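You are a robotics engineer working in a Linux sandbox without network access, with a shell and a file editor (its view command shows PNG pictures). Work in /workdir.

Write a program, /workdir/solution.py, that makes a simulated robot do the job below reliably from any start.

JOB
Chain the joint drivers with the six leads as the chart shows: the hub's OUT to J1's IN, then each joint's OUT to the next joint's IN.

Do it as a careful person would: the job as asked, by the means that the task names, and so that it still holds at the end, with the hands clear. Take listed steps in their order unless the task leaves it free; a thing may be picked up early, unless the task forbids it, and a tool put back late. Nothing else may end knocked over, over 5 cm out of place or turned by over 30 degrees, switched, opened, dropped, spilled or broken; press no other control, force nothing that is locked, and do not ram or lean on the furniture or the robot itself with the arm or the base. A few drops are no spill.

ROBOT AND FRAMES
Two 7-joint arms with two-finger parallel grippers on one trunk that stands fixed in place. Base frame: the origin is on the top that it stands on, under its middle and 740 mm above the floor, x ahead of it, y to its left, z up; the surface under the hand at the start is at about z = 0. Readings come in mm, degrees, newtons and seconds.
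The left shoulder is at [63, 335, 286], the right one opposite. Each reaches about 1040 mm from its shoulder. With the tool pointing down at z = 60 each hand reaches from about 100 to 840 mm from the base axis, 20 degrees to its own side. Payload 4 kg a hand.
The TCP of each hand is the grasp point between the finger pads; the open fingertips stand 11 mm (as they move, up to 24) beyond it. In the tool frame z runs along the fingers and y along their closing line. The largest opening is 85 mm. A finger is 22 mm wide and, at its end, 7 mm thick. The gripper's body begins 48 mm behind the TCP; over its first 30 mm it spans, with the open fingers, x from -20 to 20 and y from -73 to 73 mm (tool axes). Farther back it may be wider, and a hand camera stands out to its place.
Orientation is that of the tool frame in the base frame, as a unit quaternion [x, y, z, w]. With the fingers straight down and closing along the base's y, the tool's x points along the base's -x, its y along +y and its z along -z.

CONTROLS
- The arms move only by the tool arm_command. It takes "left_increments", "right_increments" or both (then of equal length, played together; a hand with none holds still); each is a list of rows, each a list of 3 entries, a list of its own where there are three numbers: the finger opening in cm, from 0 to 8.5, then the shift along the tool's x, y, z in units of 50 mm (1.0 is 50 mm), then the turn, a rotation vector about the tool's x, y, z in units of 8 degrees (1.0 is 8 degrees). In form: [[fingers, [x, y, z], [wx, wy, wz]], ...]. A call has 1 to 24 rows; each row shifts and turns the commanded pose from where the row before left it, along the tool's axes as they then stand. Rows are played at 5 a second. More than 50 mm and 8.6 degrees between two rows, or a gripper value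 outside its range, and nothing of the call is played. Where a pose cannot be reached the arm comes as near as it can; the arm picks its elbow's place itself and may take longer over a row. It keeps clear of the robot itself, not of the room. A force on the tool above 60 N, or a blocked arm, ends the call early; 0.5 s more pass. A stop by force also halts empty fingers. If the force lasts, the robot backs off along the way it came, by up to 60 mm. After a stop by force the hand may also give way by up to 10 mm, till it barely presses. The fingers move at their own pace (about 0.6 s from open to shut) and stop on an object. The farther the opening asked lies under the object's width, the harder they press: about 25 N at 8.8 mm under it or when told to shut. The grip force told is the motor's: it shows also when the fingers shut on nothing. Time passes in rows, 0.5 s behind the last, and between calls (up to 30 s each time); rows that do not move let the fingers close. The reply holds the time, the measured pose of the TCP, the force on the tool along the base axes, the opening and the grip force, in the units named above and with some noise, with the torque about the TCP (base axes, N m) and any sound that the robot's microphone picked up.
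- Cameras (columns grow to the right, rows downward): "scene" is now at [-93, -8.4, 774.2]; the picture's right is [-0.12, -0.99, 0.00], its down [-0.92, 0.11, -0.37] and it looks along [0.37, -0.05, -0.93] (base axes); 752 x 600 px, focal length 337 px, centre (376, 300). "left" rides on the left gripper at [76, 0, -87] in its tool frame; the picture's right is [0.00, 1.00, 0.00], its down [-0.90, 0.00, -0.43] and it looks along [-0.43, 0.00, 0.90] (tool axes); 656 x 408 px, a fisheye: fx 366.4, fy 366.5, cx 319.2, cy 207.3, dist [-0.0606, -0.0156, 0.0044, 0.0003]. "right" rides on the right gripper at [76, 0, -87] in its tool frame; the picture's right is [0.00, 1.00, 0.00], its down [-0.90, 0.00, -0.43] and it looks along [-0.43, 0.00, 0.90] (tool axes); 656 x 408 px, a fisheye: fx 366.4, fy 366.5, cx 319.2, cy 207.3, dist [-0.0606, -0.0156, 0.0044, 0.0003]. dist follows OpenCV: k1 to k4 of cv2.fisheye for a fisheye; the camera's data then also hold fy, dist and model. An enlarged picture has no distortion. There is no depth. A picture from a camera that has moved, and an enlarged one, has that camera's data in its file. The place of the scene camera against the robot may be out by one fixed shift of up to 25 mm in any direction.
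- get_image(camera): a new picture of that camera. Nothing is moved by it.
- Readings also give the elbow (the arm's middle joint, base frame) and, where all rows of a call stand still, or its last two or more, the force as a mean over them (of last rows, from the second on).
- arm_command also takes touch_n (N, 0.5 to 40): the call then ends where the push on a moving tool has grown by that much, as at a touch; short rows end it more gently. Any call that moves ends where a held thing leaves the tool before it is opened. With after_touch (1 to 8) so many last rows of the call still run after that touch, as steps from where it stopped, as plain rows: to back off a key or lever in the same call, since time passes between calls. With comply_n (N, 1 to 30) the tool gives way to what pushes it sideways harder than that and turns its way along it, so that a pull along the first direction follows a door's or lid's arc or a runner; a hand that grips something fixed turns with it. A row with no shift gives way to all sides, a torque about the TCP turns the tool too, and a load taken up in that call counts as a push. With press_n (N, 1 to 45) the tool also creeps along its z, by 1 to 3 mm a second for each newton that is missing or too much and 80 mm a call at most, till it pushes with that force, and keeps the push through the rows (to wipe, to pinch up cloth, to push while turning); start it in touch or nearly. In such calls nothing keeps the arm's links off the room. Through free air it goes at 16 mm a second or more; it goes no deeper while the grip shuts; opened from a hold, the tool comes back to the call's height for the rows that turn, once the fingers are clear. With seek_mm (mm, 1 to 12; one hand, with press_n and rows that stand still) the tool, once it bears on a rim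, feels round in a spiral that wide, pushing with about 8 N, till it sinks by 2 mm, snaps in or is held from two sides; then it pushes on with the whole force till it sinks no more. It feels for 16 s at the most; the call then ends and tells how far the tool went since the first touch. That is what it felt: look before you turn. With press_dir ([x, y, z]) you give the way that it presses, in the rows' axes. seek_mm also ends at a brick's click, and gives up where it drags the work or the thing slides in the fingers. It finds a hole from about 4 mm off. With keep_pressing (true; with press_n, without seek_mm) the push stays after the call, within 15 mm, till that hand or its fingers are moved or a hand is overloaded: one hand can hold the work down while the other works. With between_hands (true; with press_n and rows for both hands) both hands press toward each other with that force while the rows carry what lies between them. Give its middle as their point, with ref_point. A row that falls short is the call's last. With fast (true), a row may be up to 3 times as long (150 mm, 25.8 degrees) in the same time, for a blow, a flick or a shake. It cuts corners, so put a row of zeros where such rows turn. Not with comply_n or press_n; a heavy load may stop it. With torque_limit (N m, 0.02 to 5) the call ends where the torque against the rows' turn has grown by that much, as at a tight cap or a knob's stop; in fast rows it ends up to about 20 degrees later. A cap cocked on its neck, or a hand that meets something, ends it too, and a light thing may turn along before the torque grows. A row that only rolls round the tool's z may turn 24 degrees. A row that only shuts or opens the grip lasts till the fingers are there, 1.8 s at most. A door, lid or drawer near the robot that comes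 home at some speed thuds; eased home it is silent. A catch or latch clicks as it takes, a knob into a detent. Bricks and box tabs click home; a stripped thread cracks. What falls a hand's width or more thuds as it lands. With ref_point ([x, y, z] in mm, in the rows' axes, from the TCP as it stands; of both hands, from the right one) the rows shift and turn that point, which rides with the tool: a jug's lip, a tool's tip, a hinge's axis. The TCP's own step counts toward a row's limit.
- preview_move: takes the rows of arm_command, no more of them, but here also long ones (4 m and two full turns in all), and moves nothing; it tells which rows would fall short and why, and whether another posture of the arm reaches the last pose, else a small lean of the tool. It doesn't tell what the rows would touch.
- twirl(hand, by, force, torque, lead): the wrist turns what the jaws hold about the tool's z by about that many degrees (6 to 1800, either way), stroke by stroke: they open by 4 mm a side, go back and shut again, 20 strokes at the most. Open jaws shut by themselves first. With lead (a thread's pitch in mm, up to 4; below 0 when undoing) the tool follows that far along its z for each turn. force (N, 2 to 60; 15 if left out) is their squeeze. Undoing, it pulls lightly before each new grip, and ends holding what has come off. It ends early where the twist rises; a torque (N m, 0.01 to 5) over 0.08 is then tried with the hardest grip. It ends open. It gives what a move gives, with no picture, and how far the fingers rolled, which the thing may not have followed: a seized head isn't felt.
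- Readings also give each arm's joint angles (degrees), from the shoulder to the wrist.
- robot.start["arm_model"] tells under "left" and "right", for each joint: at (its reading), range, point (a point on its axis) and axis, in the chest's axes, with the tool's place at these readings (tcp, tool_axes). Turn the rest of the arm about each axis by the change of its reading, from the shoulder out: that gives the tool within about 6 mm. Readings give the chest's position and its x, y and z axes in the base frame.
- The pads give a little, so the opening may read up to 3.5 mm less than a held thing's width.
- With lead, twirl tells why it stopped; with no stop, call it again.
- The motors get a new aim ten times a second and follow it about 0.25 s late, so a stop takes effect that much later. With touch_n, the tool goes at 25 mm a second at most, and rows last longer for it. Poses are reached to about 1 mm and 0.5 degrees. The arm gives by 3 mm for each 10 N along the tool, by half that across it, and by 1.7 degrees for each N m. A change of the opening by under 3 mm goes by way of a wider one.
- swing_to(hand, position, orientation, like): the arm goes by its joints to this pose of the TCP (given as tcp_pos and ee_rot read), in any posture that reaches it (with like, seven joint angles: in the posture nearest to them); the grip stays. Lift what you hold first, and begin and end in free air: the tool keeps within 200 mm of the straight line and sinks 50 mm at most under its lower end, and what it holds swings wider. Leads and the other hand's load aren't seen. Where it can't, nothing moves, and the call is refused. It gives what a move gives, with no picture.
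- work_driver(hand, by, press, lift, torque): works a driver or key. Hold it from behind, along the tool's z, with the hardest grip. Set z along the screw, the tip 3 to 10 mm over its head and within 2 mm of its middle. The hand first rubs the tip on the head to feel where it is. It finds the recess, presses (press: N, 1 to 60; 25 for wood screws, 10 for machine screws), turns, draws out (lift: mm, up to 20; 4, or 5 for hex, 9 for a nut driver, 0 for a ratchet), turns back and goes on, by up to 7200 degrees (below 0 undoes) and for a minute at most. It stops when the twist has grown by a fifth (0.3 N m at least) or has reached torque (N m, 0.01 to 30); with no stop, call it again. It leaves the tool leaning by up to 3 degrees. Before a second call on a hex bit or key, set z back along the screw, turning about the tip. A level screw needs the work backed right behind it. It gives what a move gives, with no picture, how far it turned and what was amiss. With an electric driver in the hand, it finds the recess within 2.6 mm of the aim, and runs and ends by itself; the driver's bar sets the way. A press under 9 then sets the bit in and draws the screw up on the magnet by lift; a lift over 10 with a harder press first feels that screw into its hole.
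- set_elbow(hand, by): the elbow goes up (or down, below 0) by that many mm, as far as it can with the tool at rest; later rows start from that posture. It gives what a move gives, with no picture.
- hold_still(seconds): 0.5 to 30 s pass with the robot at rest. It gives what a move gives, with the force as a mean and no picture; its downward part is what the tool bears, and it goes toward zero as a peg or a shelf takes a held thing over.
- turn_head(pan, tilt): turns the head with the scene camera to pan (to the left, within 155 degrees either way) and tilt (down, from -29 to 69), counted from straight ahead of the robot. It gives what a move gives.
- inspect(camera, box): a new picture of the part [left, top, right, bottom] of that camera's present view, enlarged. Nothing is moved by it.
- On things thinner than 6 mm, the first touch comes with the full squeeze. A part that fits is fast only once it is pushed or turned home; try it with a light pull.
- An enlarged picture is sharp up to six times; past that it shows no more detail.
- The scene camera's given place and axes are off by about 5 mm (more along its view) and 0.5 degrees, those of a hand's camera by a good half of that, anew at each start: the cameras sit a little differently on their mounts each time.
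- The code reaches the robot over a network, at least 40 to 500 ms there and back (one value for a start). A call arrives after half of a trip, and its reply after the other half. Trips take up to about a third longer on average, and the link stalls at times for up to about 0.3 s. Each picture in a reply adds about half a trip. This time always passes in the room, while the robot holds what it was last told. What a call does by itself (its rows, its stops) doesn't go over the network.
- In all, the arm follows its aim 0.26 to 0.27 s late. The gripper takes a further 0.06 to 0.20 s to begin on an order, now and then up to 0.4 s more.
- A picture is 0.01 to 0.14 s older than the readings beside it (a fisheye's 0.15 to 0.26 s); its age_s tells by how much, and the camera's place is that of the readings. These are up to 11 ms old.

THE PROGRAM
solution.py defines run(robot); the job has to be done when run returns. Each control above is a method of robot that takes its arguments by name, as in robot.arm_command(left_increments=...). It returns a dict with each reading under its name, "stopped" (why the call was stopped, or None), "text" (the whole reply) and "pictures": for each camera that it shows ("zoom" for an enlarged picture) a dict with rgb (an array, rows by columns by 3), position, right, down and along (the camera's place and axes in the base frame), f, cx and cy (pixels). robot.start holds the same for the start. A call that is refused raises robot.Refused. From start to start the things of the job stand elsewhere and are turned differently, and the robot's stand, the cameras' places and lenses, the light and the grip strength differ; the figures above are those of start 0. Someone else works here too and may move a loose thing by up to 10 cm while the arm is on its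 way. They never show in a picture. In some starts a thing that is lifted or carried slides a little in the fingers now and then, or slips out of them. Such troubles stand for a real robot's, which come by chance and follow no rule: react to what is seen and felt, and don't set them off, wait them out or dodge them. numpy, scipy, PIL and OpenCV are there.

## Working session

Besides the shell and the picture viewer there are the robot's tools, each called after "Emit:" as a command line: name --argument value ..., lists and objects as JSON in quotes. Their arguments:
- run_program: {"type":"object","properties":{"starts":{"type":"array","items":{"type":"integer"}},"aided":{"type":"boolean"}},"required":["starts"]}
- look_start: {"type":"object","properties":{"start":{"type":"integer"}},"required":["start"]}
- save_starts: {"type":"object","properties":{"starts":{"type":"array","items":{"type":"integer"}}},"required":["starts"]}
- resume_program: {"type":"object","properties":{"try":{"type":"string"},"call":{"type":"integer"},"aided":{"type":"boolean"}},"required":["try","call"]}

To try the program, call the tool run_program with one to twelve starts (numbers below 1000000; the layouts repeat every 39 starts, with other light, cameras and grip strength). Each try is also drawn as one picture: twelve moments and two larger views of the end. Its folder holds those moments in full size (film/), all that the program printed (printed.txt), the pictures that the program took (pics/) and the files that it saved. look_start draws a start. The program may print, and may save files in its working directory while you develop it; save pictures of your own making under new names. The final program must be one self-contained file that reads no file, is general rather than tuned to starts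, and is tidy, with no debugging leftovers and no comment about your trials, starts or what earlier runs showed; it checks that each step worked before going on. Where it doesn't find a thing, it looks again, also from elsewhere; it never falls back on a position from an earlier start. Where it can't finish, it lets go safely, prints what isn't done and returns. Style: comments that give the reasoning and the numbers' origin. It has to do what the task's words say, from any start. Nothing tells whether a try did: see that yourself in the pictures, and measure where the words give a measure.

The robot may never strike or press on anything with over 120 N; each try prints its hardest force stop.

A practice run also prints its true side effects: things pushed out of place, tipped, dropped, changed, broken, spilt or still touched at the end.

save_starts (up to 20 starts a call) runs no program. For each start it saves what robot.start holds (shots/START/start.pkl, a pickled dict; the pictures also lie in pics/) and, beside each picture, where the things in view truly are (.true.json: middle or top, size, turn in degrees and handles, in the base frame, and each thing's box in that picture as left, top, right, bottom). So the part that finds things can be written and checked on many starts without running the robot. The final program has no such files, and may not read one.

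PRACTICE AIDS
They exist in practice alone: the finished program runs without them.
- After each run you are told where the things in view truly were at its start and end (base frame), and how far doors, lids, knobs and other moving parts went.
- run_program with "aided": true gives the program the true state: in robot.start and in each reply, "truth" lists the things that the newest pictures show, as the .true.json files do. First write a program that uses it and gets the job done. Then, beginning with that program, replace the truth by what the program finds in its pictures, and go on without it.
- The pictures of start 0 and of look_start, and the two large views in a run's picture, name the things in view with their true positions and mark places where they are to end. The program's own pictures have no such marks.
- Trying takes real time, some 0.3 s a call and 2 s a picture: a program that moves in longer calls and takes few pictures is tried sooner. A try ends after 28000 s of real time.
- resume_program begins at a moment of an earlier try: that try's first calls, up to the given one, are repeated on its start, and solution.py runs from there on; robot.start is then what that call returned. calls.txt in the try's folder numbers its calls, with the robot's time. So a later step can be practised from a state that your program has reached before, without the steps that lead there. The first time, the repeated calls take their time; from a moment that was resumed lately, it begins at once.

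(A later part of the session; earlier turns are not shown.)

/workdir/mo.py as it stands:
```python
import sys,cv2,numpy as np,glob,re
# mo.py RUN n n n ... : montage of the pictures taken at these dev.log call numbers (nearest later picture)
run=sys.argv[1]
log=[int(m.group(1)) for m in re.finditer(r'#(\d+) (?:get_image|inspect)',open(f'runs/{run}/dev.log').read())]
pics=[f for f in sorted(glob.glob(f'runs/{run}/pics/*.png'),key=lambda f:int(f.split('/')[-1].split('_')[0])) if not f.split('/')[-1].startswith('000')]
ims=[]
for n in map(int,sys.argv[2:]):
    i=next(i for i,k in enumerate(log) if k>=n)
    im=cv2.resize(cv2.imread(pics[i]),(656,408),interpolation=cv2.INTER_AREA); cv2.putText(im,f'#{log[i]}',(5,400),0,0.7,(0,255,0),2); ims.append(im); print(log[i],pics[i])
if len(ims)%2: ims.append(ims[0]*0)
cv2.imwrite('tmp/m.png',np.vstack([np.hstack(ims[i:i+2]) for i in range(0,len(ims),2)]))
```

```bash
cd /workdir && sed -n 370,412p runs/020_start21/dev.log | grep -v "preview l every" | cut -c1-200; sed -n 520,598p runs/020_start21/dev.log | grep -v "preview\|plan\|locate\|get_im" | cut -c1-200
```

```text
   #250 t373 arm_c l  [158.5  84.1 135.2] F [-0.6  0.1  0.1] w 85.2 q [ 41  18 -16 127 -11  45 132]  
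   #251 get_image {'camera': 'left'}
< look_closely C:blu(133.6,87.8,7,h14.8,s0.95)
> plan [[C:blu(133.6,87.8,7,h14.8,s0.95) [J2 IN] 0.0]] [right left] 
< plan [M(4.2 left blu(133.6,87.8,7,h14.8,s0.95) ('J2', 'IN') G(24, 15, False, True) True) []]
> pick M(4.2 left blu(133.6,87.8,7,h14.8,s0.95) ('J2', 'IN') G(24, 15, False, True) True) [] 
   #253 t376 arm_c l  [131.5  88.3  86.4] F [ 0.1 -0.1  0.3] w 32.4 q [ 43  22 -16 137 -18  28 123]  
   #254 t379 arm_c l {'touch_n': 6} [114.8  83.3  27.8] F [ 0.1 -0.2 -0.4] w 32.4 q [ 45  35 -19 140 -20  11 124]  
   #255 t380 arm_c l  [115.1  83.2  28. ] F [-0.7 -0.4 -0.3] w 32.4 q [ 45  35 -19 140 -20  11 124]  
   #256 t381 arm_c l {'touch_n': 6} [116.1  83.4  27.9] F [ 0.  -0.9  0.7] w 32.4 q [ 44  35 -20 140 -20  10 124]  
   #257 t382 arm_c l  [116.   83.4  27.8] F [ 0.3  0.9 -0.1] w 15.2 q [ 44  35 -20 140 -20  10 124]  
< pick True
   #258 t385 arm_c l  [182.5  78.4  94.5] F [-0.4 -0.6 -0.2] w 15.2 q [ 40  25 -14 127 -10  38 135]  
   #259 t386 arm_c l  [182.4  78.4  94.7] F [ 0.1 -0.3  0.3] w 15.2 q [ 40  25 -14 127 -10  38 135]  
   #260 t387 arm_c l  [180.5  79.1  94.6] F [-0.6  0.5  0.1] w 15.2 q [ 40  25 -14 127 -10  38 134]  
   #261 t389 arm_c l {'touch_n': 7} [180.6  81.2  63.1] F [ 0.  -0.4 -1.5] w 15.2 q [ 40  30 -14 129  -9  31 135]  
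> insert G(24, 15, False, True) [J2 IN] 
   #262 t390 arm_c l  [180.7  81.   63.2] F [ 0.5  0.3 -0.2] w 15.2 q [ 40  30 -14 129  -9  31 135]  
   #263 t393 arm_c l {'press_n': 22} [193.2  80.9  63.8] F [-22.4  -4.7   2.9] w 14.8 q [ 38  31 -15 127  -8  34 137]  
   #264 t395 arm_c l {'press_n': 1.5} [192.8  80.2  62.7] F [-0.7 -0.7 -0.5] w 14.8 q [ 39  31 -14 128  -8  32 135]  
   #265 t396 arm_c l  [181.5  80.1  63.5] F [-0.2  0.2 -0.1] w 14.8 q [ 40  30 -15 129  -9  32 134]  
   #267 t398 arm_c l  [178.3  80.8  60.2] F [ 0.4 -1.1  0.8] w 14.8 q [ 52  26  -9 134  -4  23 123]  
   #268 t403 arm_c l {'press_n': 22, 'seek_mm': 4} [192.2  80.7  60.2] F [-2.4 -0.2 -1.1] w 14.8 q [ 44  28 -12 131  -4  27 129] stopped in row 12 (left hand): it sank and bears again, or is held from
   #269 t405 arm_c l {'press_n': 1.5} [192.2  80.7  60.3] F [-3.3 -0.3  0.7] w 14.8 q [ 44  28 -12 131  -4  27 129]  
   #270 t406 arm_c l  [177.6  80.   59.7] F [-0.5 -0.5 -0.3] w 14.8 q [ 51  27 -10 134  -3  23 122]  
   #271 t408 arm_c l  [180.5  78.9  62.6] F [-0.8  1.  -0.5] w 14.8 q [ 38  30 -17 129  -7  31 133]  
   #272 t415 arm_c l {'press_n': 22, 'seek_mm': 8} [196.7  80.3  66.4] F [-1.7  0.3 -0.4] w 14.8 q [ 28  36 -21 121  -8  42 140] stopped in row 12 (left hand): it sank and bears again, or is held from
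   #273 t417 arm_c l {'press_n': 1.5} [196.1  80.2  66.2] F [-0.5  0.   0.3] w 14.8 q [ 28  36 -21 122  -8  42 140]  
   #274 t418 arm_c l  [181.4  79.4  63.6] F [-0.5 -0.1 -0.5] w 14.8 q [ 37  31 -18 128  -6  32 131]  
   #276 t420 arm_c l  [175.4  78.9  53.7] F [ 0.4  0.2 -0.6] w 14.8 q [ 69  26   2 138   7  15 106]  
   #277 t425 arm_c l {'press_n': 22, 'seek_mm': 4} [194.6  80.4  54.9] F [-1.6  1.   0.2] w 14.8 q [ 58  26  -5 136   6  18 113] stopped in row 12 (left hand): it sank and bears again, or is held from
   #278 t427 arm_c l {'press_n': 1.5} [194.6  80.5  54.9] F [-1.1 -0.5 -0.6] w 14.8 q [ 58  26  -5 136   6  18 113]  
< insert True
   #279 t428 arm_c l  [195.7  80.1  54.7] F [-0.1 -0.1 -0.3] w 21.7 q [ 57  26  -5 136   6  18 113]  
   #280 t432 arm_c l {'touch_n': 5} [194.9  80.3 113.7] F [ 0.   0.4 -0.4] w 21.7 q [ 54  16  -8 132   4  32 115]  
   #282 t433 arm_c l  [204.7  79.3 150.5] F [ 0.2 -0.3 -0.8] w 85.4 q [ 53  12  -9 127   3  41 116]  
   #283 get_image {'camera': 'left'}
> proud _ [J2 IN] blue 
< proud 0.0
   #352 t525 arm_c l {'touch_n': 6} [109.7 -66.7  27.6] F [-0.7 -0.2 -0.8] w 32.5 q [ 99  39  23 116 -29  30  -7]  
   #353 t525 arm_c l  [109.6 -66.8  27.9] F [-0.3  0.4 -0.2] w 32.5 q [ 99  39  23 116 -29  30  -7]  
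   #354 t527 arm_c l  [109.6 -66.9  27.8] F [0.4 0.5 1.3] w 15.1 q [ 99  39  23 116 -29  30  -7]  
< pick True
   #355 t530 arm_c l  [184.3 -41.2  95. ] F [0.5 0.4 0.2] w 14.6 q [101  34  43 115 -33  44 -38]  
   #356 t531 arm_c l  [184.2 -41.3  95. ] F [-0.8 -0.5 -1.1] w 14.6 q [101  34  43 115 -33  44 -38]  
   #357 t532 arm_c l  [185.2 -41.4  93.7] F [-0.1 -0.5 -0.3] w 14.6 q [101  34  43 115 -33  44 -39]  
   #358 t534 arm_c l {'touch_n': 7} [187.  -42.6  60.8] F [-0.2  0.9 -0.6] w 14.6 q [ 98  38  39 116 -37  39 -36]  
   #359 t535 arm_c l  [187.  -42.8  61. ] F [-0.2  0.6 -0.4] w 14.6 q [ 98  38  39 116 -37  39 -36]  
   #360 t536 arm_c l {'touch_n': 7} [184.1 -41.2  61.8] F [0.3 0.7 0.4] w 14.6 q [ 98  37  38 117 -37  39 -35]  
> insert G(14, 0, True, True) [J1 OUT] 
   #361 t537 arm_c l  [184.3 -41.2  61.7] F [0.  0.2 0.3] w 14.6 q [ 98  37  38 117 -37  39 -35]  
   #362 t540 arm_c l {'press_n': 22} [196.2 -41.3  61.6] F [-20.2  -0.8   1.8] w 14.6 q [ 95  37  38 116 -37  40 -33]  
   #363 t542 arm_c l {'press_n': 1.5} [196.4 -41.6  61.3] F [ 0.  -0.8 -3.2] w 14.6 q [ 96  37  38 116 -37  39 -34]  
   #364 t544 arm_c l  [185.8 -41.8  61.4] F [-0.3 -0.2 -0.5] w 14.6 q [ 98  37  38 117 -37  38 -36]  
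   #366 t545 arm_c l  [183.3 -41.3  59.7] F [ 0.6  0.9 -0.4] w 14.6 q [109  38  44 120 -33  32 -44]  
   #367 t549 arm_c l {'press_n': 22, 'seek_mm': 4} [196.6 -41.6  59.4] F [ 0.1 -0.3  0.8] w 14.6 q [102  38  40 118 -34  34 -39] stopped in row 12 (left hand): it sank and bears again, or is held from
   #368 t550 arm_c l {'press_n': 1.5} [196.6 -41.6  59.4] F [-2.  -0.5  0.2] w 14.6 q [101  38  40 118 -34  34 -39]  
   #369 t552 arm_c l  [183.3 -41.8  60.2] F [ 0.2 -0.2 -0.1] w 14.6 q [109  38  43 120 -32  32 -45]  
   #370 t553 arm_c l  [185.3 -43.3  61.6] F [ 0.4 -0.6 -1.1] w 14.6 q [ 97  37  37 117 -36  38 -37]  
   #371 t560 arm_c l {'press_n': 22, 'seek_mm': 8} [198.1 -41.3  62.9] F [-0.7 -0.7 -0.4] w 14.6 q [ 92  37  35 115 -35  40 -33] stopped in row 12 (left hand): it sank and bears again, or is held from
   #372 t562 arm_c l {'press_n': 1.5} [198.1 -41.3  62.9] F [0.  0.1 0.2] w 14.6 q [ 92  37  35 115 -35  40 -33]  
   #373 t564 arm_c l  [184.7 -42.5  63.7] F [ 0.1  0.7 -0.6] w 14.6 q [ 97  36  36 116 -34  39 -38]  
   #374 t565 arm_c l  [184.7 -42.4  63.6] F [ 0.4  1.  -0.3] w 14.6 q [ 97  36  36 116 -34  39 -38]  
   #375 t566 arm_c l  [185.8 -42.3  61.6] F [-0.4  0.5 -1.1] w 14.6 q [ 97  36  36 117 -35  37 -38]  
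   #377 t567 arm_c l  [189.4 -42.1  59.9] F [ 0.2 -0.8  0.2] w 14.6 q [ 85  38  31 113 -39  45 -29]  
   #378 t573 arm_c l {'press_n': 22, 'seek_mm': 5} [199.8 -42.4  65.4] F [ 0.   0.1 -0.1] w 14.6 q [ 83  38  30 110 -36  49 -30] stopped in row 12 (left hand): it sank and bears again, or is held from
   #379 t575 arm_c l {'press_n': 1.5} [199.8 -42.4  65.4] F [-1.   0.9  0.1] w 14.6 q [ 83  38  30 110 -36  49 -30]  
   #380 t576 arm_c l  [188.5 -42.4  60.4] F [ 0.6 -0.5 -0.3] w 14.6 q [ 85  38  30 113 -37  45 -31]  
< insert False
> put_down M(3.0 left blu(199.1,-42.4,40,h0.2,s1.00) ('J1', 'OUT') G(14, 0, True, True) True) C:blu(118.9,-77.8,7,h-49.0,s0.91) -(215.6,79.7,40,h0.2,s1.00) 
   #382 t580 arm_c l  [ 150.8 -116.3   93.7] F [-1.1  0.8 -0.3] w 15.3 q [ 96  36  26 103 -22  46 -19]  
   #383 t583 arm_c l {'touch_n': 5} [ 150.3 -116.9   29.7] F [ 0.5  0.2 -0.7] w 15.3 q [ 93  43  22 105 -25  37 -16]  
< put_down None
   #384 t585 arm_c l  [ 150.3 -116.9   29.6] F [-0.8  0.  -0.6] w 21.9 q [ 93  43  22 105 -25  37 -16]  
   #385 t588 arm_c l {'touch_n': 5} [ 149.9 -117.9   90.1] F [ 0.6  0.1 -0.8] w 21.9 q [ 96  37  26 103 -22  46 -19]  
< plug_in None
> plug_in [[J1 OUT] [J2 IN]] 
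   #386 t589 arm_c l  [ 151.8 -118.7  110.7] F [ 0.2 -0.9  0.6] w 21.9 q [ 96  35  27 101 -21  49 -20]  
   #387 t590 arm_c l  [ 151.6 -118.5  110.4] F [ 0.8 -0.1  0.1] w 21.9 q [ 96  35  27 101 -21  49 -20]  
   #389 t595 arm_c l  [ 163.5 -125.3  217.3] F [-0.6  0.5  0. ] w 85.2 q [ 59  30 -14  86  -8  70 112]  
   #390 t596 arm_c l  [ 163.4 -125.4  217.3] F [ 0.4 -1.   0.3] w 85.2 q [ 59  30 -14  86  -8  70 112]  
   #391 t597 arm_c l  [ 161.9 -127.   216.2] F [0.  0.6 0.1] w 85.2 q [ 59  31 -14  86  -8  69 111]  
> look_closely blu(155.2,-121.7,7,h-43.0,s0.96) 
   #395 t599 arm_c l  [ 186.6 -105.9  137.7] F [-0.2  0.2 -0.9] w 85.2 q [ 56  35 -12  94  -8  58 117]  
   #396 t600 arm_c l  [ 186.5 -105.9  137.5] F [ 0.7 -0.8  0.4] w 85.2 q [ 57  35 -12  94  -8  58 117]  
   #397 t601 arm_c l  [ 187.6 -104.8  136.4] F [ 0.  -0.2 -0.5] w 85.2 q [ 56  35 -13  94  -8  57 118]  
< look_closely C:blu(154.4,-123.3,7,h-45.2,s0.87)
> pick M(0.0 left blu(154.4,-123.3,7,h-45.2,s0.87) ('J1', 'OUT') G(14, 0, False, True) True) [] 
   #400 t605 arm_c l  [ 145.1 -112.8   85.9] F [-0.3  0.1  0.1] w 32.4 q [ 69  36 -16 103  14  43 134]  
   #401 t606 arm_c l  [ 145.3 -112.9   86.1] F [0.2 0.  0.5] w 32.4 q [ 68  36 -16 103  14  43 134]  
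   #402 t607 arm_c l  [ 145.1 -113.3   88.7] F [-0.2  0.1  0.3] w 32.4 q [ 69  36 -16 103  14  43 134]  
   #403 t610 arm_c l {'touch_n': 6} [ 143.3 -113.8   28.6] F [-0.2  0.5 -0.1] w 32.4 q [ 70  43 -14 105  17  34 131]  
   #404 t612 arm_c l  [ 143.4 -113.8   28.7] F [0.4 0.3 0.1] w 15.4 q [ 70  43 -14 105  17  34 131]  
< pick True
   #405 t615 arm_c l  [185.3 -43.2  94.5] F [-0.7 -1.2  0.1] w 15.4 q [ 68  29  -5 114   4  37 105]  
   #406 t616 arm_c l {'touch_n': 7} [185.1 -43.8  91.8] F [-0.4  0.1  0. ] w 15.0 q [ 68  29  -5 114   4  37 104] stopped in row 3 (left hand): the force on the tool changed by as much as was asked; t
> put_down M(0.0 left blu(199.1,-42.4,40,h0.2,s1.00) ('J1', 'OUT') G(14, 0, False, True) True) C:blu(155.2,-121.7,7,h-43.0,s0.96) -(215.6,79.7,40,h0.2,s1.00) 
   #408 t619 arm_c l  [ 148.9 -117.3   94.2] F [-0.2 -0.8  0.1] w 15.0 q [ 68  36 -16 101  13  45 129]  
   #409 t622 arm_c l {'touch_n': 5} [ 150.3 -115.    28.8] F [-1.  -1.2  0.6] w 15.0 q [ 69  43 -14 104  16  35 127] stopped in row 14 (left hand): the force on the tool changed by as much as was aske
< put_down None
   #410 t624 arm_c l  [ 150.4 -115.1   28.8] F [ 0.4 -0.2 -0.1] w 22.1 q [ 69  43 -14 104  16  35 127]  
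   #411 t628 arm_c l {'touch_n': 5} [ 149.9 -115.8   88.1] F [0.3 1.3 0.5] w 22.1 q [ 67  37 -17 102  15  44 128]  
```

```bash
cd /workdir && python3 mo.py 020_start21 165 198 286 316 398 440 && grep -n "changed by" runs/020_start21/dev.log | cut -c1-130; ls runs/020_start21/film
```

```text
165 runs/020_start21/pics/195_right.png
202 runs/020_start21/pics/236_left.png
288 runs/020_start21/pics/327_left.png
318 runs/020_start21/pics/359_left.png
398 runs/020_start21/pics/443_left.png
442 runs/020_start21/pics/489_left.png
179:   #123 t197 arm_c r {'touch_n': 6} [ 49.4 105.9  27. ] F [ 0.1 -0.4  1.5] w 10.8 q [103  50   8  90   4  58  28] stopped in r
311:   #211 t330 arm_c l {'touch_n': 6} [185.8 -98.8  32. ] F [1.2 1.  1.1] w 21.7 q [ 79  40  -1 110  22  28  90] stopped in row 
345:   #233 t355 arm_c l {'touch_n': 6} [ 188.3 -102.3   37. ] F [ 0.3 -0.2  1. ] w 22.3 q [ 68  41  -8 105   9  35 108] stopped i
452:   #310 t464 arm_c l {'touch_n': 5} [  90.6 -101.5   38.4] F [ 0.9 -1.2  2.4] w 2.7 q [ 69  44 -18 101   9  44 130] stopped in
591:   #406 t616 arm_c l {'touch_n': 7} [185.1 -43.8  91.8] F [-0.4  0.1  0. ] w 15.0 q [ 68  29  -5 114   4  37 104] stopped in r
595:   #409 t622 arm_c l {'touch_n': 5} [ 150.3 -115.    28.8] F [-1.  -1.2  0.6] w 15.0 q [ 69  43 -14 104  16  35 127] stopped i
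628:   #429 t650 arm_c l {'touch_n': 7} [185.6 -44.4  91.8] F [ 0.6 -1.3  0. ] w 14.7 q [ 55  32 -12 110  -4  42 116] stopped in r
673:   #458 t690 arm_c l {'touch_n': 7} [186.6 -42.1  90.9] F [-0.5 -0.4 -0.4] w 15.2 q [ 56  32 -12 110  -4  42 116] stopped in r
718:   #489 t731 arm_c l {'touch_n': 7} [185.8 -43.1  84.4] F [-0.4 -0.5 -0.1] w 15.0 q [ 55  33 -13 110  -3  41 116] stopped in r
724:   #494 t740 arm_c l {'touch_n': 5} [  89.9 -100.4   38.4] F [0.5 0.2 1.9] w 15.0 q [ 68  45 -21 101  10  44 128] stopped in r
749:   #507 t759 arm_c l {'touch_n': 6} [ 85.5 -96.5  36.8] F [1.1 1.1 1.1] w 21.9 q [101  40  22 110 -24  34  -5] stopped in row 
776:   #522 t781 arm_c l {'touch_n': 6} [  91.5 -102.    38.3] F [ 0.  -0.7  1.1] w 21.4 q [ 72  45 -17  99  10  47 146] stopped i
841:   #563 t834 arm_c l {'touch_n': 6} [ 86.5 -96.4  36.9] F [-0.1  0.7  0.7] w 21.7 q [104  41  26 110 -29  36   2] stopped in r
00_0s.png
01_43s.png
02_82s.png
03_108s.png
04_154s.png
05_214s.png
06_300s.png
07_417s.png
08_580s.png
09_680s.png
10_796s.png
11_886s.png
```

View /workdir/tmp/m.png

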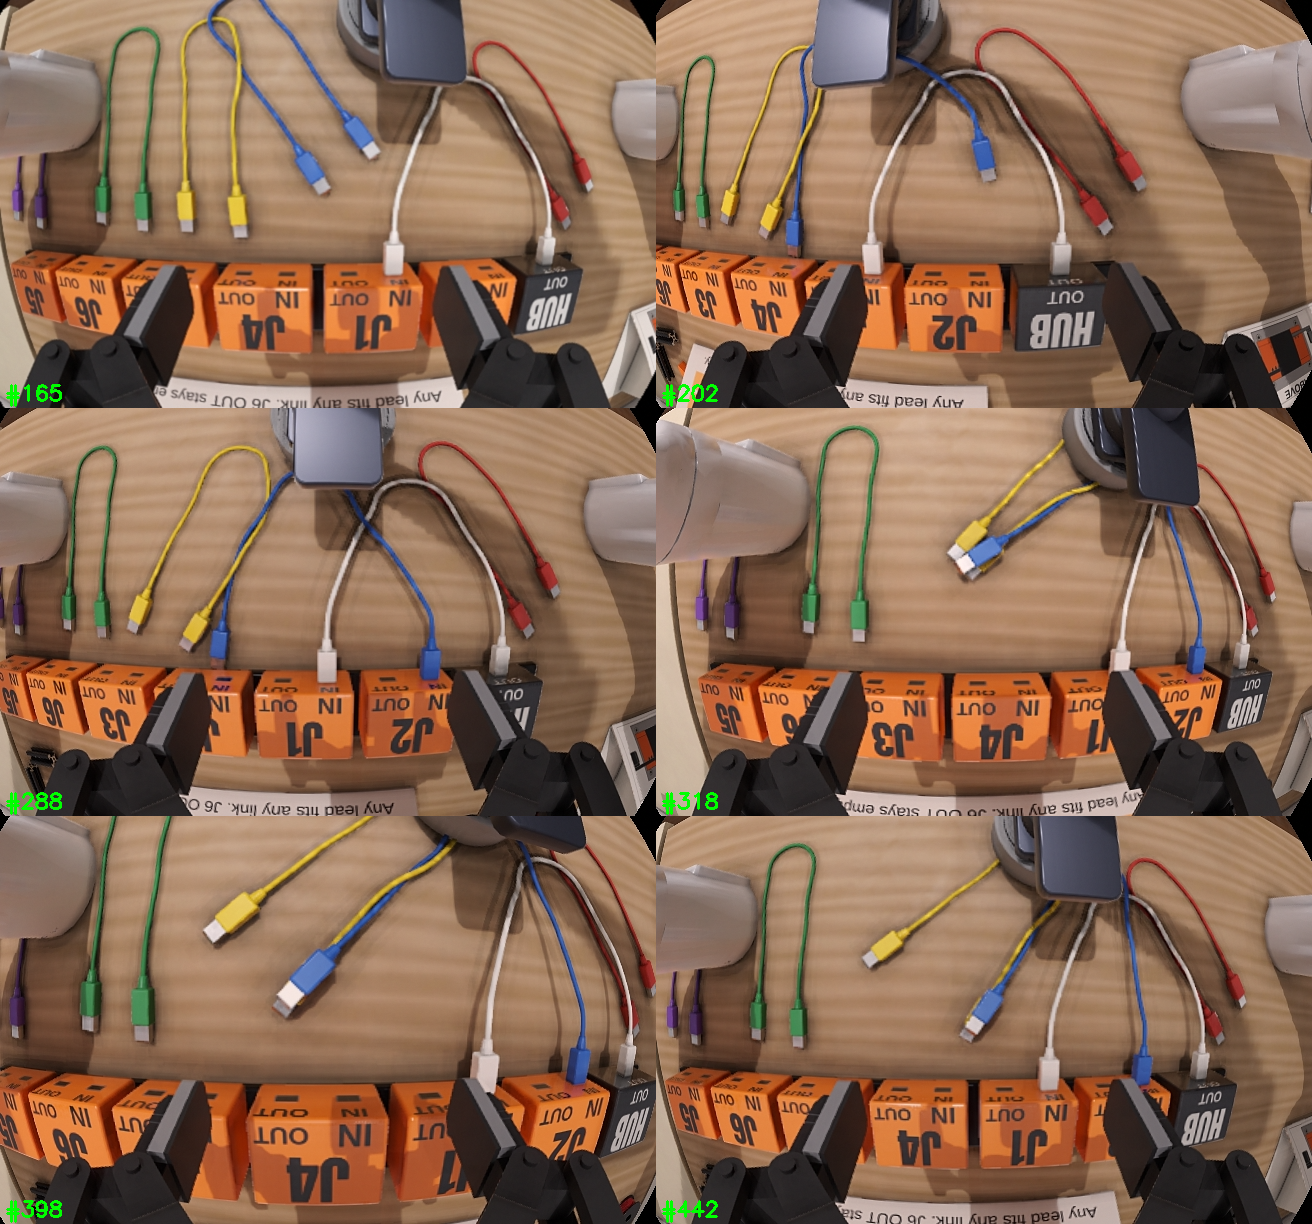

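```bash
cd /workdir && python3 sm.py 020_start0,020_start2,020_start12,020_start18,020_start25,020_start27,020_start31,020_start36 | grep -v "c[0-4]\.[0-9] g[0-9]*/-\?[0-9]*R\?n\? dir in$"
```

```text
== 020_start0
10 L456 #292 t543 ~ ~ r red(149,185,h7,0.88) J5O c11.6 g20/-10n stg slide(114,181) FETCH touch#329
11 L512 #333 t648 ~ ~ l red(183,-235,h-3,0.88) J5O c12.0 g-12/0 stg put
12 L553 #360 t702 l red(127,-219,h12,0.88) J5O c4.0 g20/0R dir slide(99,-198) ROLL touch#395
13 L606 #397 t766 l red(166,-211,h25,0.87) J5O c17.9 g75/22 stg slide(100,-187)
14 L638 #415 t802 l red(111,-212,h16,0.94) J5O c4.5 g17/10R dir slide(92,-217) in
15 L708 #466 t879 l red(185,-177,h38,0.92) J6I c0.0 g14/0 dir in ~ ~ ~
== 020_start2
2 L119 #83 t141 r blu(221,12,h-21,0.91) J2I c5.0 g14/-20R dir in
10 L496 #332 t533 ~ ~ r red(142,194,h-21,0.88) J5O c3.2 g24/15 dir FETCH in ~ ~
11 L566 #384 t650 l red(138,-211,h75,0.85) J6I c16.0 g-12/10n stg put
12 L606 #411 t689 l red(172,-192,h48,0.87) J6I c0.0 g14/0 dir in PUSH ~ ~ ~
== 020_start12
10 L458 #294 t438 ~ ~ r red(212,266,h12,0.93) J5O c4.7 g24/15n dir FETCH in ~ ~
11 L525 #343 t546 l red(228,-151,h23,0.89) J6I c0.0 g14/0 dir in ~ ~ ~
== 020_start18
4 L209 #141 t247 r yel(147,-112,h-25,0.71) J2O c18.6 g45/22n stg touch#156 put touch#160
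8 L400 #268 t470 l gre(242,-154,h-47,0.80) J4I c18.6 g75/-10n stg touch#285 slide(224,-87)
11 L526 #348 t606 l pur(189,-307,h-57,0.81) J5I c1.5 g17/10 dir seek in
12 L598 #404 t680 ~ ~ r red(177,206,h-20,0.85) J5O c4.7 g24/15n dir FETCH in ~ ~
13 L672 #460 t812 l red(145,-211,h67,0.86) J6I c12.0 g-12/0 stg put
14 L704 #479 t848 l red(169,-183,h44,0.89) J6I c0.0 g14/0 dir in ~ ~ ~
== 020_start25
2 L132 #96 t140 r blu(199,2,h2,0.99) J2I c0.0 g14/0 dir seek seek in touch#136
9 L472 #324 t456 l pur(184,-294,h-61,0.89) J5I c15.8 g75/0 stg slide(182,-274)
11 L647 #469 t531 ~ ~ r red(144,177,h-29,0.81) J5O c9.7 g24/0 stg slide(127,187) FETCH touch#519
12 L714 #521 t627 ~ ~ l red(224,-243,h20,0.47) J5O c12.0 g14/0 dir ROLL
13 L762 #555 t678 l red(88,-172,h94,0.91) J5O c9.0 g14/10 stg ROLL
15 L905 #667 t793 l red(135,-85,h74,0.56) J6I c12.0 g14/0 dir ROLL
16 L945 #694 t837 l red(234,-228,h23,0.72) J6I c2.7 g24/0 dir seek in PUSH ~ ~ ~
== 020_start27
1 L66 #46 t93 r whi(186,-52,h-50,0.82) J1I c8.6 g14/0n dir touch#63 MISS
2 L96 #65 t122 r whi(187,-52,h-50,0.83) J1I c13.0 g-12/10 stg put
11 L471 #297 t509 l pur(242,-341,h-44,0.88) J5I c10.0 g14/-20 stg put
13 L548 #344 t587 ~ ~ r red(141,184,h72,0.89) J5O c3.2 g24/15 dir FETCH in ~ ~
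14 L618 #396 t718 l red(177,-243,h48,0.91) J6I c1.5 g17/10 dir MISS
15 L653 #420 t747 l red(178,-243,h48,0.91) J6I c9.0 g14/0R dir in ~
== 020_start31
1 L72 #52 t85 r whi(193,55,h-35,0.84) J1I c0.0 g14/0 dir seek seek seek seek NOT-IN
7 L353 #239 t434 l gre(140,-232,h2,0.91) J4I c10.3 g14/0Rn dir touch#263 MISS
8 L390 #265 t467 l gre(140,-232,h3,0.92) J4I c13.0 g-12/10 stg put
9 L428 #289 t504 l gre(143,-95,h43,0.91) J4I c0.0 g14/0 dir seek in
13 L599 #395 t681 ~ ~ r red(203,237,h23,0.55) J6I c14.2 g45/0 stg slide(168,236)
14 L635 #418 t727 r red(170,245,h31,0.90) J6I c1.5 g17/10 dir FETCH in ~ ~
15 L699 #463 t828 l red(129,-209,h-5,0.89) J5O c10.7 g24/-10 stg slide(94,-206) put
16 L753 #502 t868 l red(210,-237,h-3,0.90) J5O c0.1 g14/0 dir in ~ ~ ~
== 020_start36
0 L28 #22 t44 ~ ~ ~ ~ ~ ~ ~ ~ r whi(110,45,h16,0.84) HUBO c10.2 g14/22 stg put
2 L117 #81 t190 ~ ~ l whi(112,-28,h-85,0.81) J1I c15.6 g3/30 stg put
11 L462 #284 t569 ~ ~ ~ ~ l pur(170,-305,h-66,0.83) J5I c16.2 g85/0 stg slide(185,-273)
13 L594 #386 t700 ~ ~ r red(182,155,h-6,0.87) J5O c10.5 g14/10n stg FETCH touch#418
14 L641 #420 t793 ~ ~ l red(188,-243,h11,0.70) J5O c12.0 g3/0 stg put
15 L677 #442 t839 l red(210,-236,h12,0.90) J5O c0.0 g14/0 dir seek in
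16 L723 #471 t891 l red(131,-148,h39,0.91) J6I c14.2 g45/0 stg slide(100,-163)
17 L776 #511 t943 l red(71,-151,h85,0.95) J6I c0.0 g14/0 dir in ~ ~ ~
```

```bash
cd /workdir && ls && cp -r src bak/src_020 && wc -l src/*.py && cat src/p1_head.py src/p3_arm.py
```

```text
bak
build.sh
cam.py
ed.py
ends.py
lg.sh
lib0.py
lib1.py
main.py
mo.py
pics
runs
shots
sm.py
solution.py
src
start0
tmp
   77 src/dev.py
   96 src/p1_head.py
  452 src/p2_see.py
  280 src/p3_arm.py
  586 src/p4_job.py
 1491 total
"""Chain the joint drivers: HUB OUT to J1 IN, then each joint's OUT to the next one's IN.

The scene camera reads the labels on the boxes. The hand cameras measure the sockets and
the plugs. Each plug is gripped from above, carried over the leads that are already in,
and pushed into its socket until it snaps. Lengths are in mm, angles in degrees, and
places in the base frame, whose z = 0 is the bench.
"""
from collections import namedtuple
from itertools import product

import cv2
import numpy as np
from scipy.optimize import linear_sum_assignment
from scipy.spatial.transform import Rotation

# The chart, top to bottom. A socket is (box, port).
BOXES = ["HUB", "J1", "J2", "J3", "J4", "J5", "J6"]
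LINKS = [((a, "OUT"), (b, "IN")) for a, b in zip(BOXES, BOXES[1:])]

# The boxes, as measured in the hand cameras' pictures. IN lies left of a driver's middle
# and OUT right of it; the hub's one socket is in its middle.
BOX_PITCH, BOX_TOP = 86.0, 68.0
SOCKET_Z, SOCKET_ASIDE = 40.0, 18.0
SOCKET_SIZE = (14.0, 11.0)
LABEL_BEHIND_FACE = 42.0

# A plug, measured likewise. Its origin is the middle of the body's front, which meets the
# box when the plug is home. x points out through the metal nose. Each part is
# (rear x, front x, rear half width, front half width, rear half height, front half height).
NOSE = (0.0, 12.0, 6.0, 6.0, 4.5, 4.5)
BODY = (-24.0, 0.0, 7.4, 7.4, 6.2, 6.2)
BOOT = (-34.0, -24.0, 2.8, 4.4, 2.0, 3.0)
TAIL = (-42.0, -34.0, 2.0, 2.0, 1.0, 1.0)
LYING_Z, REAR = 6.7, 24

# The gripper: half a finger's width, how far the tips stand beyond the TCP when the fingers
# are nearly shut, and where the camera sees the seam between the shut pads end.
PAD_HALF, TIP, SEAM_END = 11.0, 23.5, 21.5
# Wide enough to pass a plug with 3.5 mm to spare, narrow enough to fit between two sockets' plugs.
OPENING = 22.0

# The head's mast stands on the origin: a round foot, a flat bracket that juts out over the
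# bench (two opposite corners), and the pole. The arms stand on round feet too.
FOOT_RADIUS, MAST_RADIUS = 50.0, 28.0
BRACKET = ((-30.0, -34.0, 88.0), (76.0, 34.0, 107.0))
FEET = ((0.0, 0.0, 0.0), (60.0, 330.0, 0.0), (60.0, -330.0, 0.0))

# Colours as (log red/green, log blue/green), less the same for the bench's wood, which
# takes out brightness and colour cast. Each runs from its palest look to its deepest.
COLOURS = {
    "wood": ((-0.01, 0.02), (0.14, -0.11)),
    "orange": ((0.33, -0.35), (1.00, -1.20)),
    "red": ((0.38, 0.20), (1.30, 0.10)),
    "white": ((-0.12, 0.20), (-0.24, 0.36)),
    "blue": ((-0.42, 0.58), (-0.85, 1.10)),
    "yellow": ((-0.10, -0.30), (-0.05, -1.30)),
    "green": ((-0.45, -0.03), (-1.20, -0.45)),
    "purple": ((0.10, 0.65), (0.40, 1.20)),
}
LEADS = [name for name in COLOURS if name not in ("wood", "orange")]

# The print on the boxes' tops, 2 mm to a character: HUB, J, and the digits 1 to 6.
FONT = """
###..###.###..###.#######. .....###. .###. ..#####.. .#####.. ...#####. ########. ..####..
###..###.###..###.######## .....###. ####. .#######. #######. ..######. ########. .######.
###..###.###..###.###..### .....###. ####. .#######. ######## ..######. ########. ########
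###..###.###..###.###..### .....###. ####. ####.#### ###..### ..######. ###...... ###..###
###..###.###..###.###..### .....###. ####. ####.#### ##...### ..######. ###...... ###..##.
###..###.###..###.###..### .....###. .###. ####.#### ....#### .#######. #######.. ###.....
########.###..###.#######. .....###. .###. .....###. ...####. .###.###. ########. ######..
########.###..###.######.. .....###. .###. .....###. ...####. .##..###. ####.###. #######.
########.###..###.#######. .....###. .###. ....####. ...##### .##..###. .#...###. ########
###..###.###..###.###..### ###..###. .###. ...####.. ....#### ###..###. .....###. ###..###
###..###.###..###.###..### ###..###. .###. ...###... ###..### ###..###. ###..###. ###..###
###..###.###..###.###..### ###..###. .###. ..###.... ###..### ######### ###..###. ###..###
###..###.###..###.###..### ###..###. .###. .####.... ###..### ######### ###..###. ###..###
###..###.########.######## ########. .###. .####.... ######## ######### ########. ########
###..###.########.######## .#######. .###. ######### #######. .....###. ########. #######.
###..###..######..#######. .######.. .###. ######### .######. .....###. .######.. .######.
"""

Plug = namedtuple("Plug", "colour x y z heading score")


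def turn(axis, degrees):
    return Rotation.from_euler(axis, degrees, degrees=True).as_matrix()


def wrap(degrees):
    return (degrees + 180.0) % 360.0 - 180.0


def place(plug):
    return np.array([plug.x, plug.y, plug.z])


# ---------------------------------------------------------------------------- moving

class GaveUp(Exception):
    """The job can't go on; the message says why."""


# With all angles zero the fingers point down and close along y. Pitch leans the wrist ahead.
Pose = namedtuple("Pose", "point yaw pitch roll", defaults=[0.0])
DOWN = np.diag([-1.0, 1.0, -1.0])


def tool_axes(pose):
    return turn("ZXY", [pose.yaw, pose.roll, pose.pitch]) @ DOWN


def pose_of(point, axes):
    yaw, roll, pitch = Rotation.from_matrix(axes @ DOWN).as_euler("ZXY", degrees=True)
    return Pose(point, yaw, pitch, roll)


def pivoted(pose, plug, axis, degrees):
    """The pose turned about one of a plug's axes through the tip of its nose."""
    own, tip = turn("z", plug.heading), on_plug(plug, [NOSE[1], 0.0, 0.0])
    matrix = own @ turn(axis, degrees) @ own.T
    return pose_of(tip + matrix @ (pose.point - tip), matrix @ tool_axes(pose))


def shifted(pose, by):
    return pose._replace(point=np.add(pose.point, by))


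def drawn_back(pose, mm):
    return shifted(pose, -mm * tool_axes(pose)[:, 2])


class Arm:
    """One arm with its gripper and camera.

    Rows count from the commanded pose, not the measured one, so that pose is kept as the aim.
    """

    def __init__(self, job, hand):
        self.job, self.hand = job, hand
        self.side = 1 if hand == "left" else -1
        self.opening = 85.0
        self.camera_error = None
        self.aim = self.point, self.axes
        model = job.robot.start["arm_model"][hand]
        joints = np.array(model["point"], float)
        self.shoulder = joints[1] + job.robot.start["chest position"]
        self.wrist_length = np.linalg.norm(model["tcp"] - joints[5])

    def reading(self, name):
        return np.array(self.job.readings[f"{self.hand}_{name}"], float)

    @property
    def point(self):
        return self.reading("tcp_pos")

    @property
    def axes(self):
        return Rotation.from_quat(self.reading("ee_rot")).as_matrix()

    @property
    def width(self):
        return float(self.reading("grip_width"))

    @property
    def pose(self):
        return pose_of(*self.aim)

    def unwound(self, yaw):
        """The last joint can't pass its stop, which lies a quarter turn toward the other arm."""
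        return wrap(yaw - 90 * self.side) + 90 * self.side

    def may_reach(self, pose, margin=0.0):
        """A first sieve, by what the robot's previews allow.

        The elbow's range leaves 250 to 731 mm from shoulder to wrist. The camera has to stay
        100 mm from the other arm's first axis, the gripper and the wrist 117 mm.
        """
        wrist, *parts = pose.point + np.array(
            [(0, 0, -self.wrist_length), (54, 0, -122), (0, 0, -106), (0, 0, -250)]) @ tool_axes(pose).T
        room = np.linalg.norm((parts - self.shoulder * (1, -1, 1))[:, :2], axis=1) - (100, 117, 117)
        return 250 + margin < np.linalg.norm(wrist - self.shoulder) < 731 - margin and room.min() > margin

    def steps(self, path, step, swing):
        """Poses along straight lines from the aim through the path, at most so many mm and degrees apart."""
        for start, goal in zip([self.pose, *path], path):
            a, b = (np.array([*p.point, self.unwound(p.yaw), p.pitch, p.roll]) for p in (start, goal))
            count = int(max(np.linalg.norm(b[:3] - a[:3]) / step, np.linalg.norm(b[3:] - a[3:]) / swing)) + 1
            for between in np.linspace(a, b, count + 1)[1:]:
                yield Pose(between[:3], *between[3:])

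    def rows(self, path, step, swing):
        rows, (point, axes) = [], self.aim
        for pose in self.steps(path, step, swing):
            twist = Rotation.from_matrix(axes.T @ tool_axes(pose)).as_rotvec(degrees=True)
            rows.append([self.opening / 10, ((pose.point - point) @ axes / 50).tolist(), (twist / 8).tolist()])
            point, axes = pose.point, tool_axes(pose)
        return rows

    def still(self, count):
        return [[self.opening / 10, [0.0] * 3, [0.0] * 3]] * count

    def play(self, rows, **options):
        """Play rows, 24 to a call. False if something stopped them."""
        for first in range(0, len(rows), 24):
            if self.job.call("arm_command", **{f"{self.hand}_increments": rows[first:first + 24]},
                             **options)["stopped"]:
                self.aim = self.point, self.axes
                return False
        return True

    def allows(self, *path):
        """Whether the path is clear of the room, which the robot doesn't know, and within its reach."""
        if not all(is_clear(pose, self.job.row) for pose in self.steps(path, 25, 20)):
            return False
        rows = self.rows(path, 2000, 100)
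        return "fall short" not in self.job.robot.preview_move(**{f"{self.hand}_increments": rows})["text"]

    def route(self, *path):
        """The poses to pass on the way to a path, or None if there is no way.

        Close to the mast or the other arm the hand has no room to turn, so it may have to go by the middle.
        """
        middle = (240, self.side * np.clip(self.side * path[0].point[1], -170, 60), 170)
        for way in ([], [self.pose._replace(point=middle), path[0]._replace(point=middle)]):
            if self.allows(*way, *path):
                return way
        return None

    def go(self, *path, step=35, **options):
        """Move through the poses. True if the hand got to the last one."""
        point, axes = np.array(path[-1].point, float), tool_axes(path[-1])

        def arrived():
            # Poses are reached to 1 mm and 0.5 degrees.
            twist = np.degrees(Rotation.from_matrix(self.axes.T @ axes).magnitude())
            return np.linalg.norm(self.point - point) < 1.8 and twist < 1.2

        for _ in range(2):
            if not self.play(self.rows(path, step, 7) + self.still(1), **options):
                return False
            if arrived() or self.play(self.still(1)) and arrived():
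                self.aim = point, axes
                return True
            # The hand isn't just late: the aim has gone astray.
            self.aim, path = (self.point, self.axes), path[-1:]
        return np.linalg.norm(self.point - point) < 4

    def press(self, direction, newtons, seconds, **options):
        """Creep along a direction of the base frame till the hand pushes with this force, then ease off."""
        way = (direction @ self.axes).tolist()
        self.play(self.still(round(5 * seconds)), press_n=newtons, press_dir=way, **options)
        # The arm is springy: at 22 N its aim lies 15 mm beyond the hand, and would stay there.
        self.play(self.still(6), press_n=1.5, press_dir=way)
        self.aim = self.point, self.axes

    def fingers(self, opening):
        self.opening = opening
        self.play(self.still(4))

    def rise(self, z):
        if self.point[2] < z - 5:
            self.go(shifted(self.pose, [0, 0, z - self.point[2]]))

    def swing(self, pose, like):
        """Change posture in free air. False if the robot refuses."""
        try:
            self.job.call("swing_to", hand=self.hand, position=[float(v) for v in pose.point], like=like,
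                          orientation=Rotation.from_matrix(tool_axes(pose)).as_quat().tolist())
        except self.job.robot.Refused:
            return False
        self.aim = self.point, self.axes
        return np.linalg.norm(self.point - pose.point) < 20

    def park(self):
        """Out to the arm's own side, clear of the other arm and of the scene camera's view."""
        # A swing may sink by 50 mm, and the chart is 270 mm tall. It bulges toward the wall
        # behind the chart, unless the hand is first drawn in as close to the shoulder as it will end.
        self.rise(200)
        outward = (self.point - self.shoulder) * (1, 1, 0)
        x, y, _ = self.shoulder + outward * 370 / np.linalg.norm(outward)
        self.go(Pose((max(x, 230), y, 380), 0, 0))
        return any(self.swing(Pose((x, 600 * self.side, 380), 90 * self.side, 0), [-45, 10, 0, 80, 0, 90, 135])
                   for x in (330, 260, 400))

    def unpark(self):
        """In front of the trunk, elbow up."""
        return any(self.swing(Pose((x, 0, 340), 0, 0), [60, 10, 0, 100, 0, 70, 120]) for x in (230, 280))

    def picture(self, around=None, size=120):
        """A picture from the hand's camera, whole or enlarged round a point."""
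        shift = np.zeros(3) if self.camera_error is None else self.axes @ self.camera_error
        picture = Picture(self.job.robot.get_image(camera=self.hand)["pictures"][self.hand], shift)
        return picture if around is None else self.job.enlarge(self.hand, picture, [around], size / 2)

    def calibrate(self):
        self.fingers(0.0)
        error = mount_error(self.picture(self.point + self.axes @ [PAD_HALF, 0, 5]), self.point, self.axes)
        if error is not None and np.linalg.norm(error) < 10:
            self.camera_error = error

    def finger_outlines(self):
        """For each finger, points round its pad and round its links."""
        inner = self.width / 2
        pad = [(x, y, z) for x in (-13, 13) for y in (inner - 2, inner + 16) for z in (TIP + 2, -30)]
        links = [(x, y, z) for x in (-22, 22) for y in (inner - 6, inner + 45) for z in (-13, -50)]
        return [self.point + np.multiply(part, (1, side, 1)) @ self.axes.T
                for part in (pad, links) for side in (-1, 1)]


def hand_points():
    """Points some 10 mm apart on the hand's outline, in tool axes."""
    # Pads, finger links, the gripper's body and the wrist as (half x, half y, z).
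    sections = np.array([(11, 20, TIP), (11, 27, 15), (11, 27, -9), (19.5, 40, -14.5), (20, 60, -48),
                         (45, 60, -78), (45, 45, -130), (48, 48, -200), (48, 48, -360)])
    steps = np.linspace(-1, 1, 7)
    square = np.array([(a, b, 1) for a in steps for b in steps if 1 in (abs(a), abs(b))])
    rings = np.linspace(sections[:-1], sections[1:], 4).reshape(-1, 1, 3) * square
    camera = np.mgrid[50:101:12.5, -28:29:14, -112:-71:20].reshape(3, -1).T
    return np.vstack([rings.reshape(-1, 3), camera])


def is_clear(pose, row, seated=(), opening=OPENING, outline=hand_points()):
    """Whether the hand there stays off the bench, the mast, the boxes, their plugs and the chart."""
    points = pose.point + outline @ tool_axes(pose).T
    x, y, z = points.T
    ahead, left, _ = row.local(points).T
    low, high = np.array(BRACKET)
    hits = [z < 0.5,
            np.hypot(x, y) < np.where(z < high[2], FOOT_RADIUS, MAST_RADIUS) + 5,
            ((points > low - 5) & (points < high + 5)).all(1),
            (ahead > -0.5) & (ahead < 65) & (np.abs(left) < 325) & (z < BOX_TOP + 1),
            # The chart stands 124 mm behind the boxes' fronts and leans back.
            (ahead > 110 + 0.45 * z) & (z < 290)]
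    beside_plugs = (ahead > TAIL[0]) & (np.abs(z - SOCKET_Z) < 8)
    hits += [beside_plugs & (np.abs(left - row.aside(socket)) < 8 + (opening - OPENING) / 2) for socket in seated]
    return not np.any(hits)


class Grip(namedtuple("Grip", "back pitch reverse wide", defaults=[False])):
    """A way to hold a plug: how far behind its origin the fingertips close, how far the wrist leans
    toward its nose, whether the hand's camera is ahead of the fingers, and whether these come wide open."""

    @property
    def on_body(self):
        return 8 < self.back < 25

    @property
    def on_cable(self):
        return self.back > 25

    @property
    def opening(self):
        # A plug's place is known to about 3 mm, so the narrow opening is for where there is no more room.
        return (11.0 if self.on_cable else OPENING) + 10 * self.wide

    @property
    def awkwardness(self):
        return abs(self.pitch) / 10 + 3 * self.reverse + 1.5 * (not self.wide) + self.on_body * (self.back - 14) / 6

    def pose(self, plug):
        # Upright tips stop 5 mm over the bench and so pass over a 4 mm cable that lies there.
        # A leaning pad dips with one corner; the cable itself needs lower tips.
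        height = max(1.5 if self.on_cable else 5.0, 2.0 + PAD_HALF * np.sin(np.radians(abs(self.pitch))))
        if self.back == REAR and 10 < self.pitch < 25:
            # Held this high, the plug can go home while the leaning fingers' links pass over the box's edge.
            height = 0.45 * self.pitch
        tips = on_plug(plug, [-self.back, 0.0, height - LYING_Z])
        pose = Pose(tips, plug.heading + 180, -self.pitch) if self.reverse else Pose(tips, plug.heading, self.pitch)
        return drawn_back(pose, TIP)


# The grips that may suit a socket, the easiest first.
PUSHING_GRIPS = sorted((Grip(back, pitch, reverse) for back in (14, 17, REAR) for pitch in (0, 10, -10, 15, 22)
                        for reverse in (False, True)), key=lambda grip: grip.awkwardness)
```

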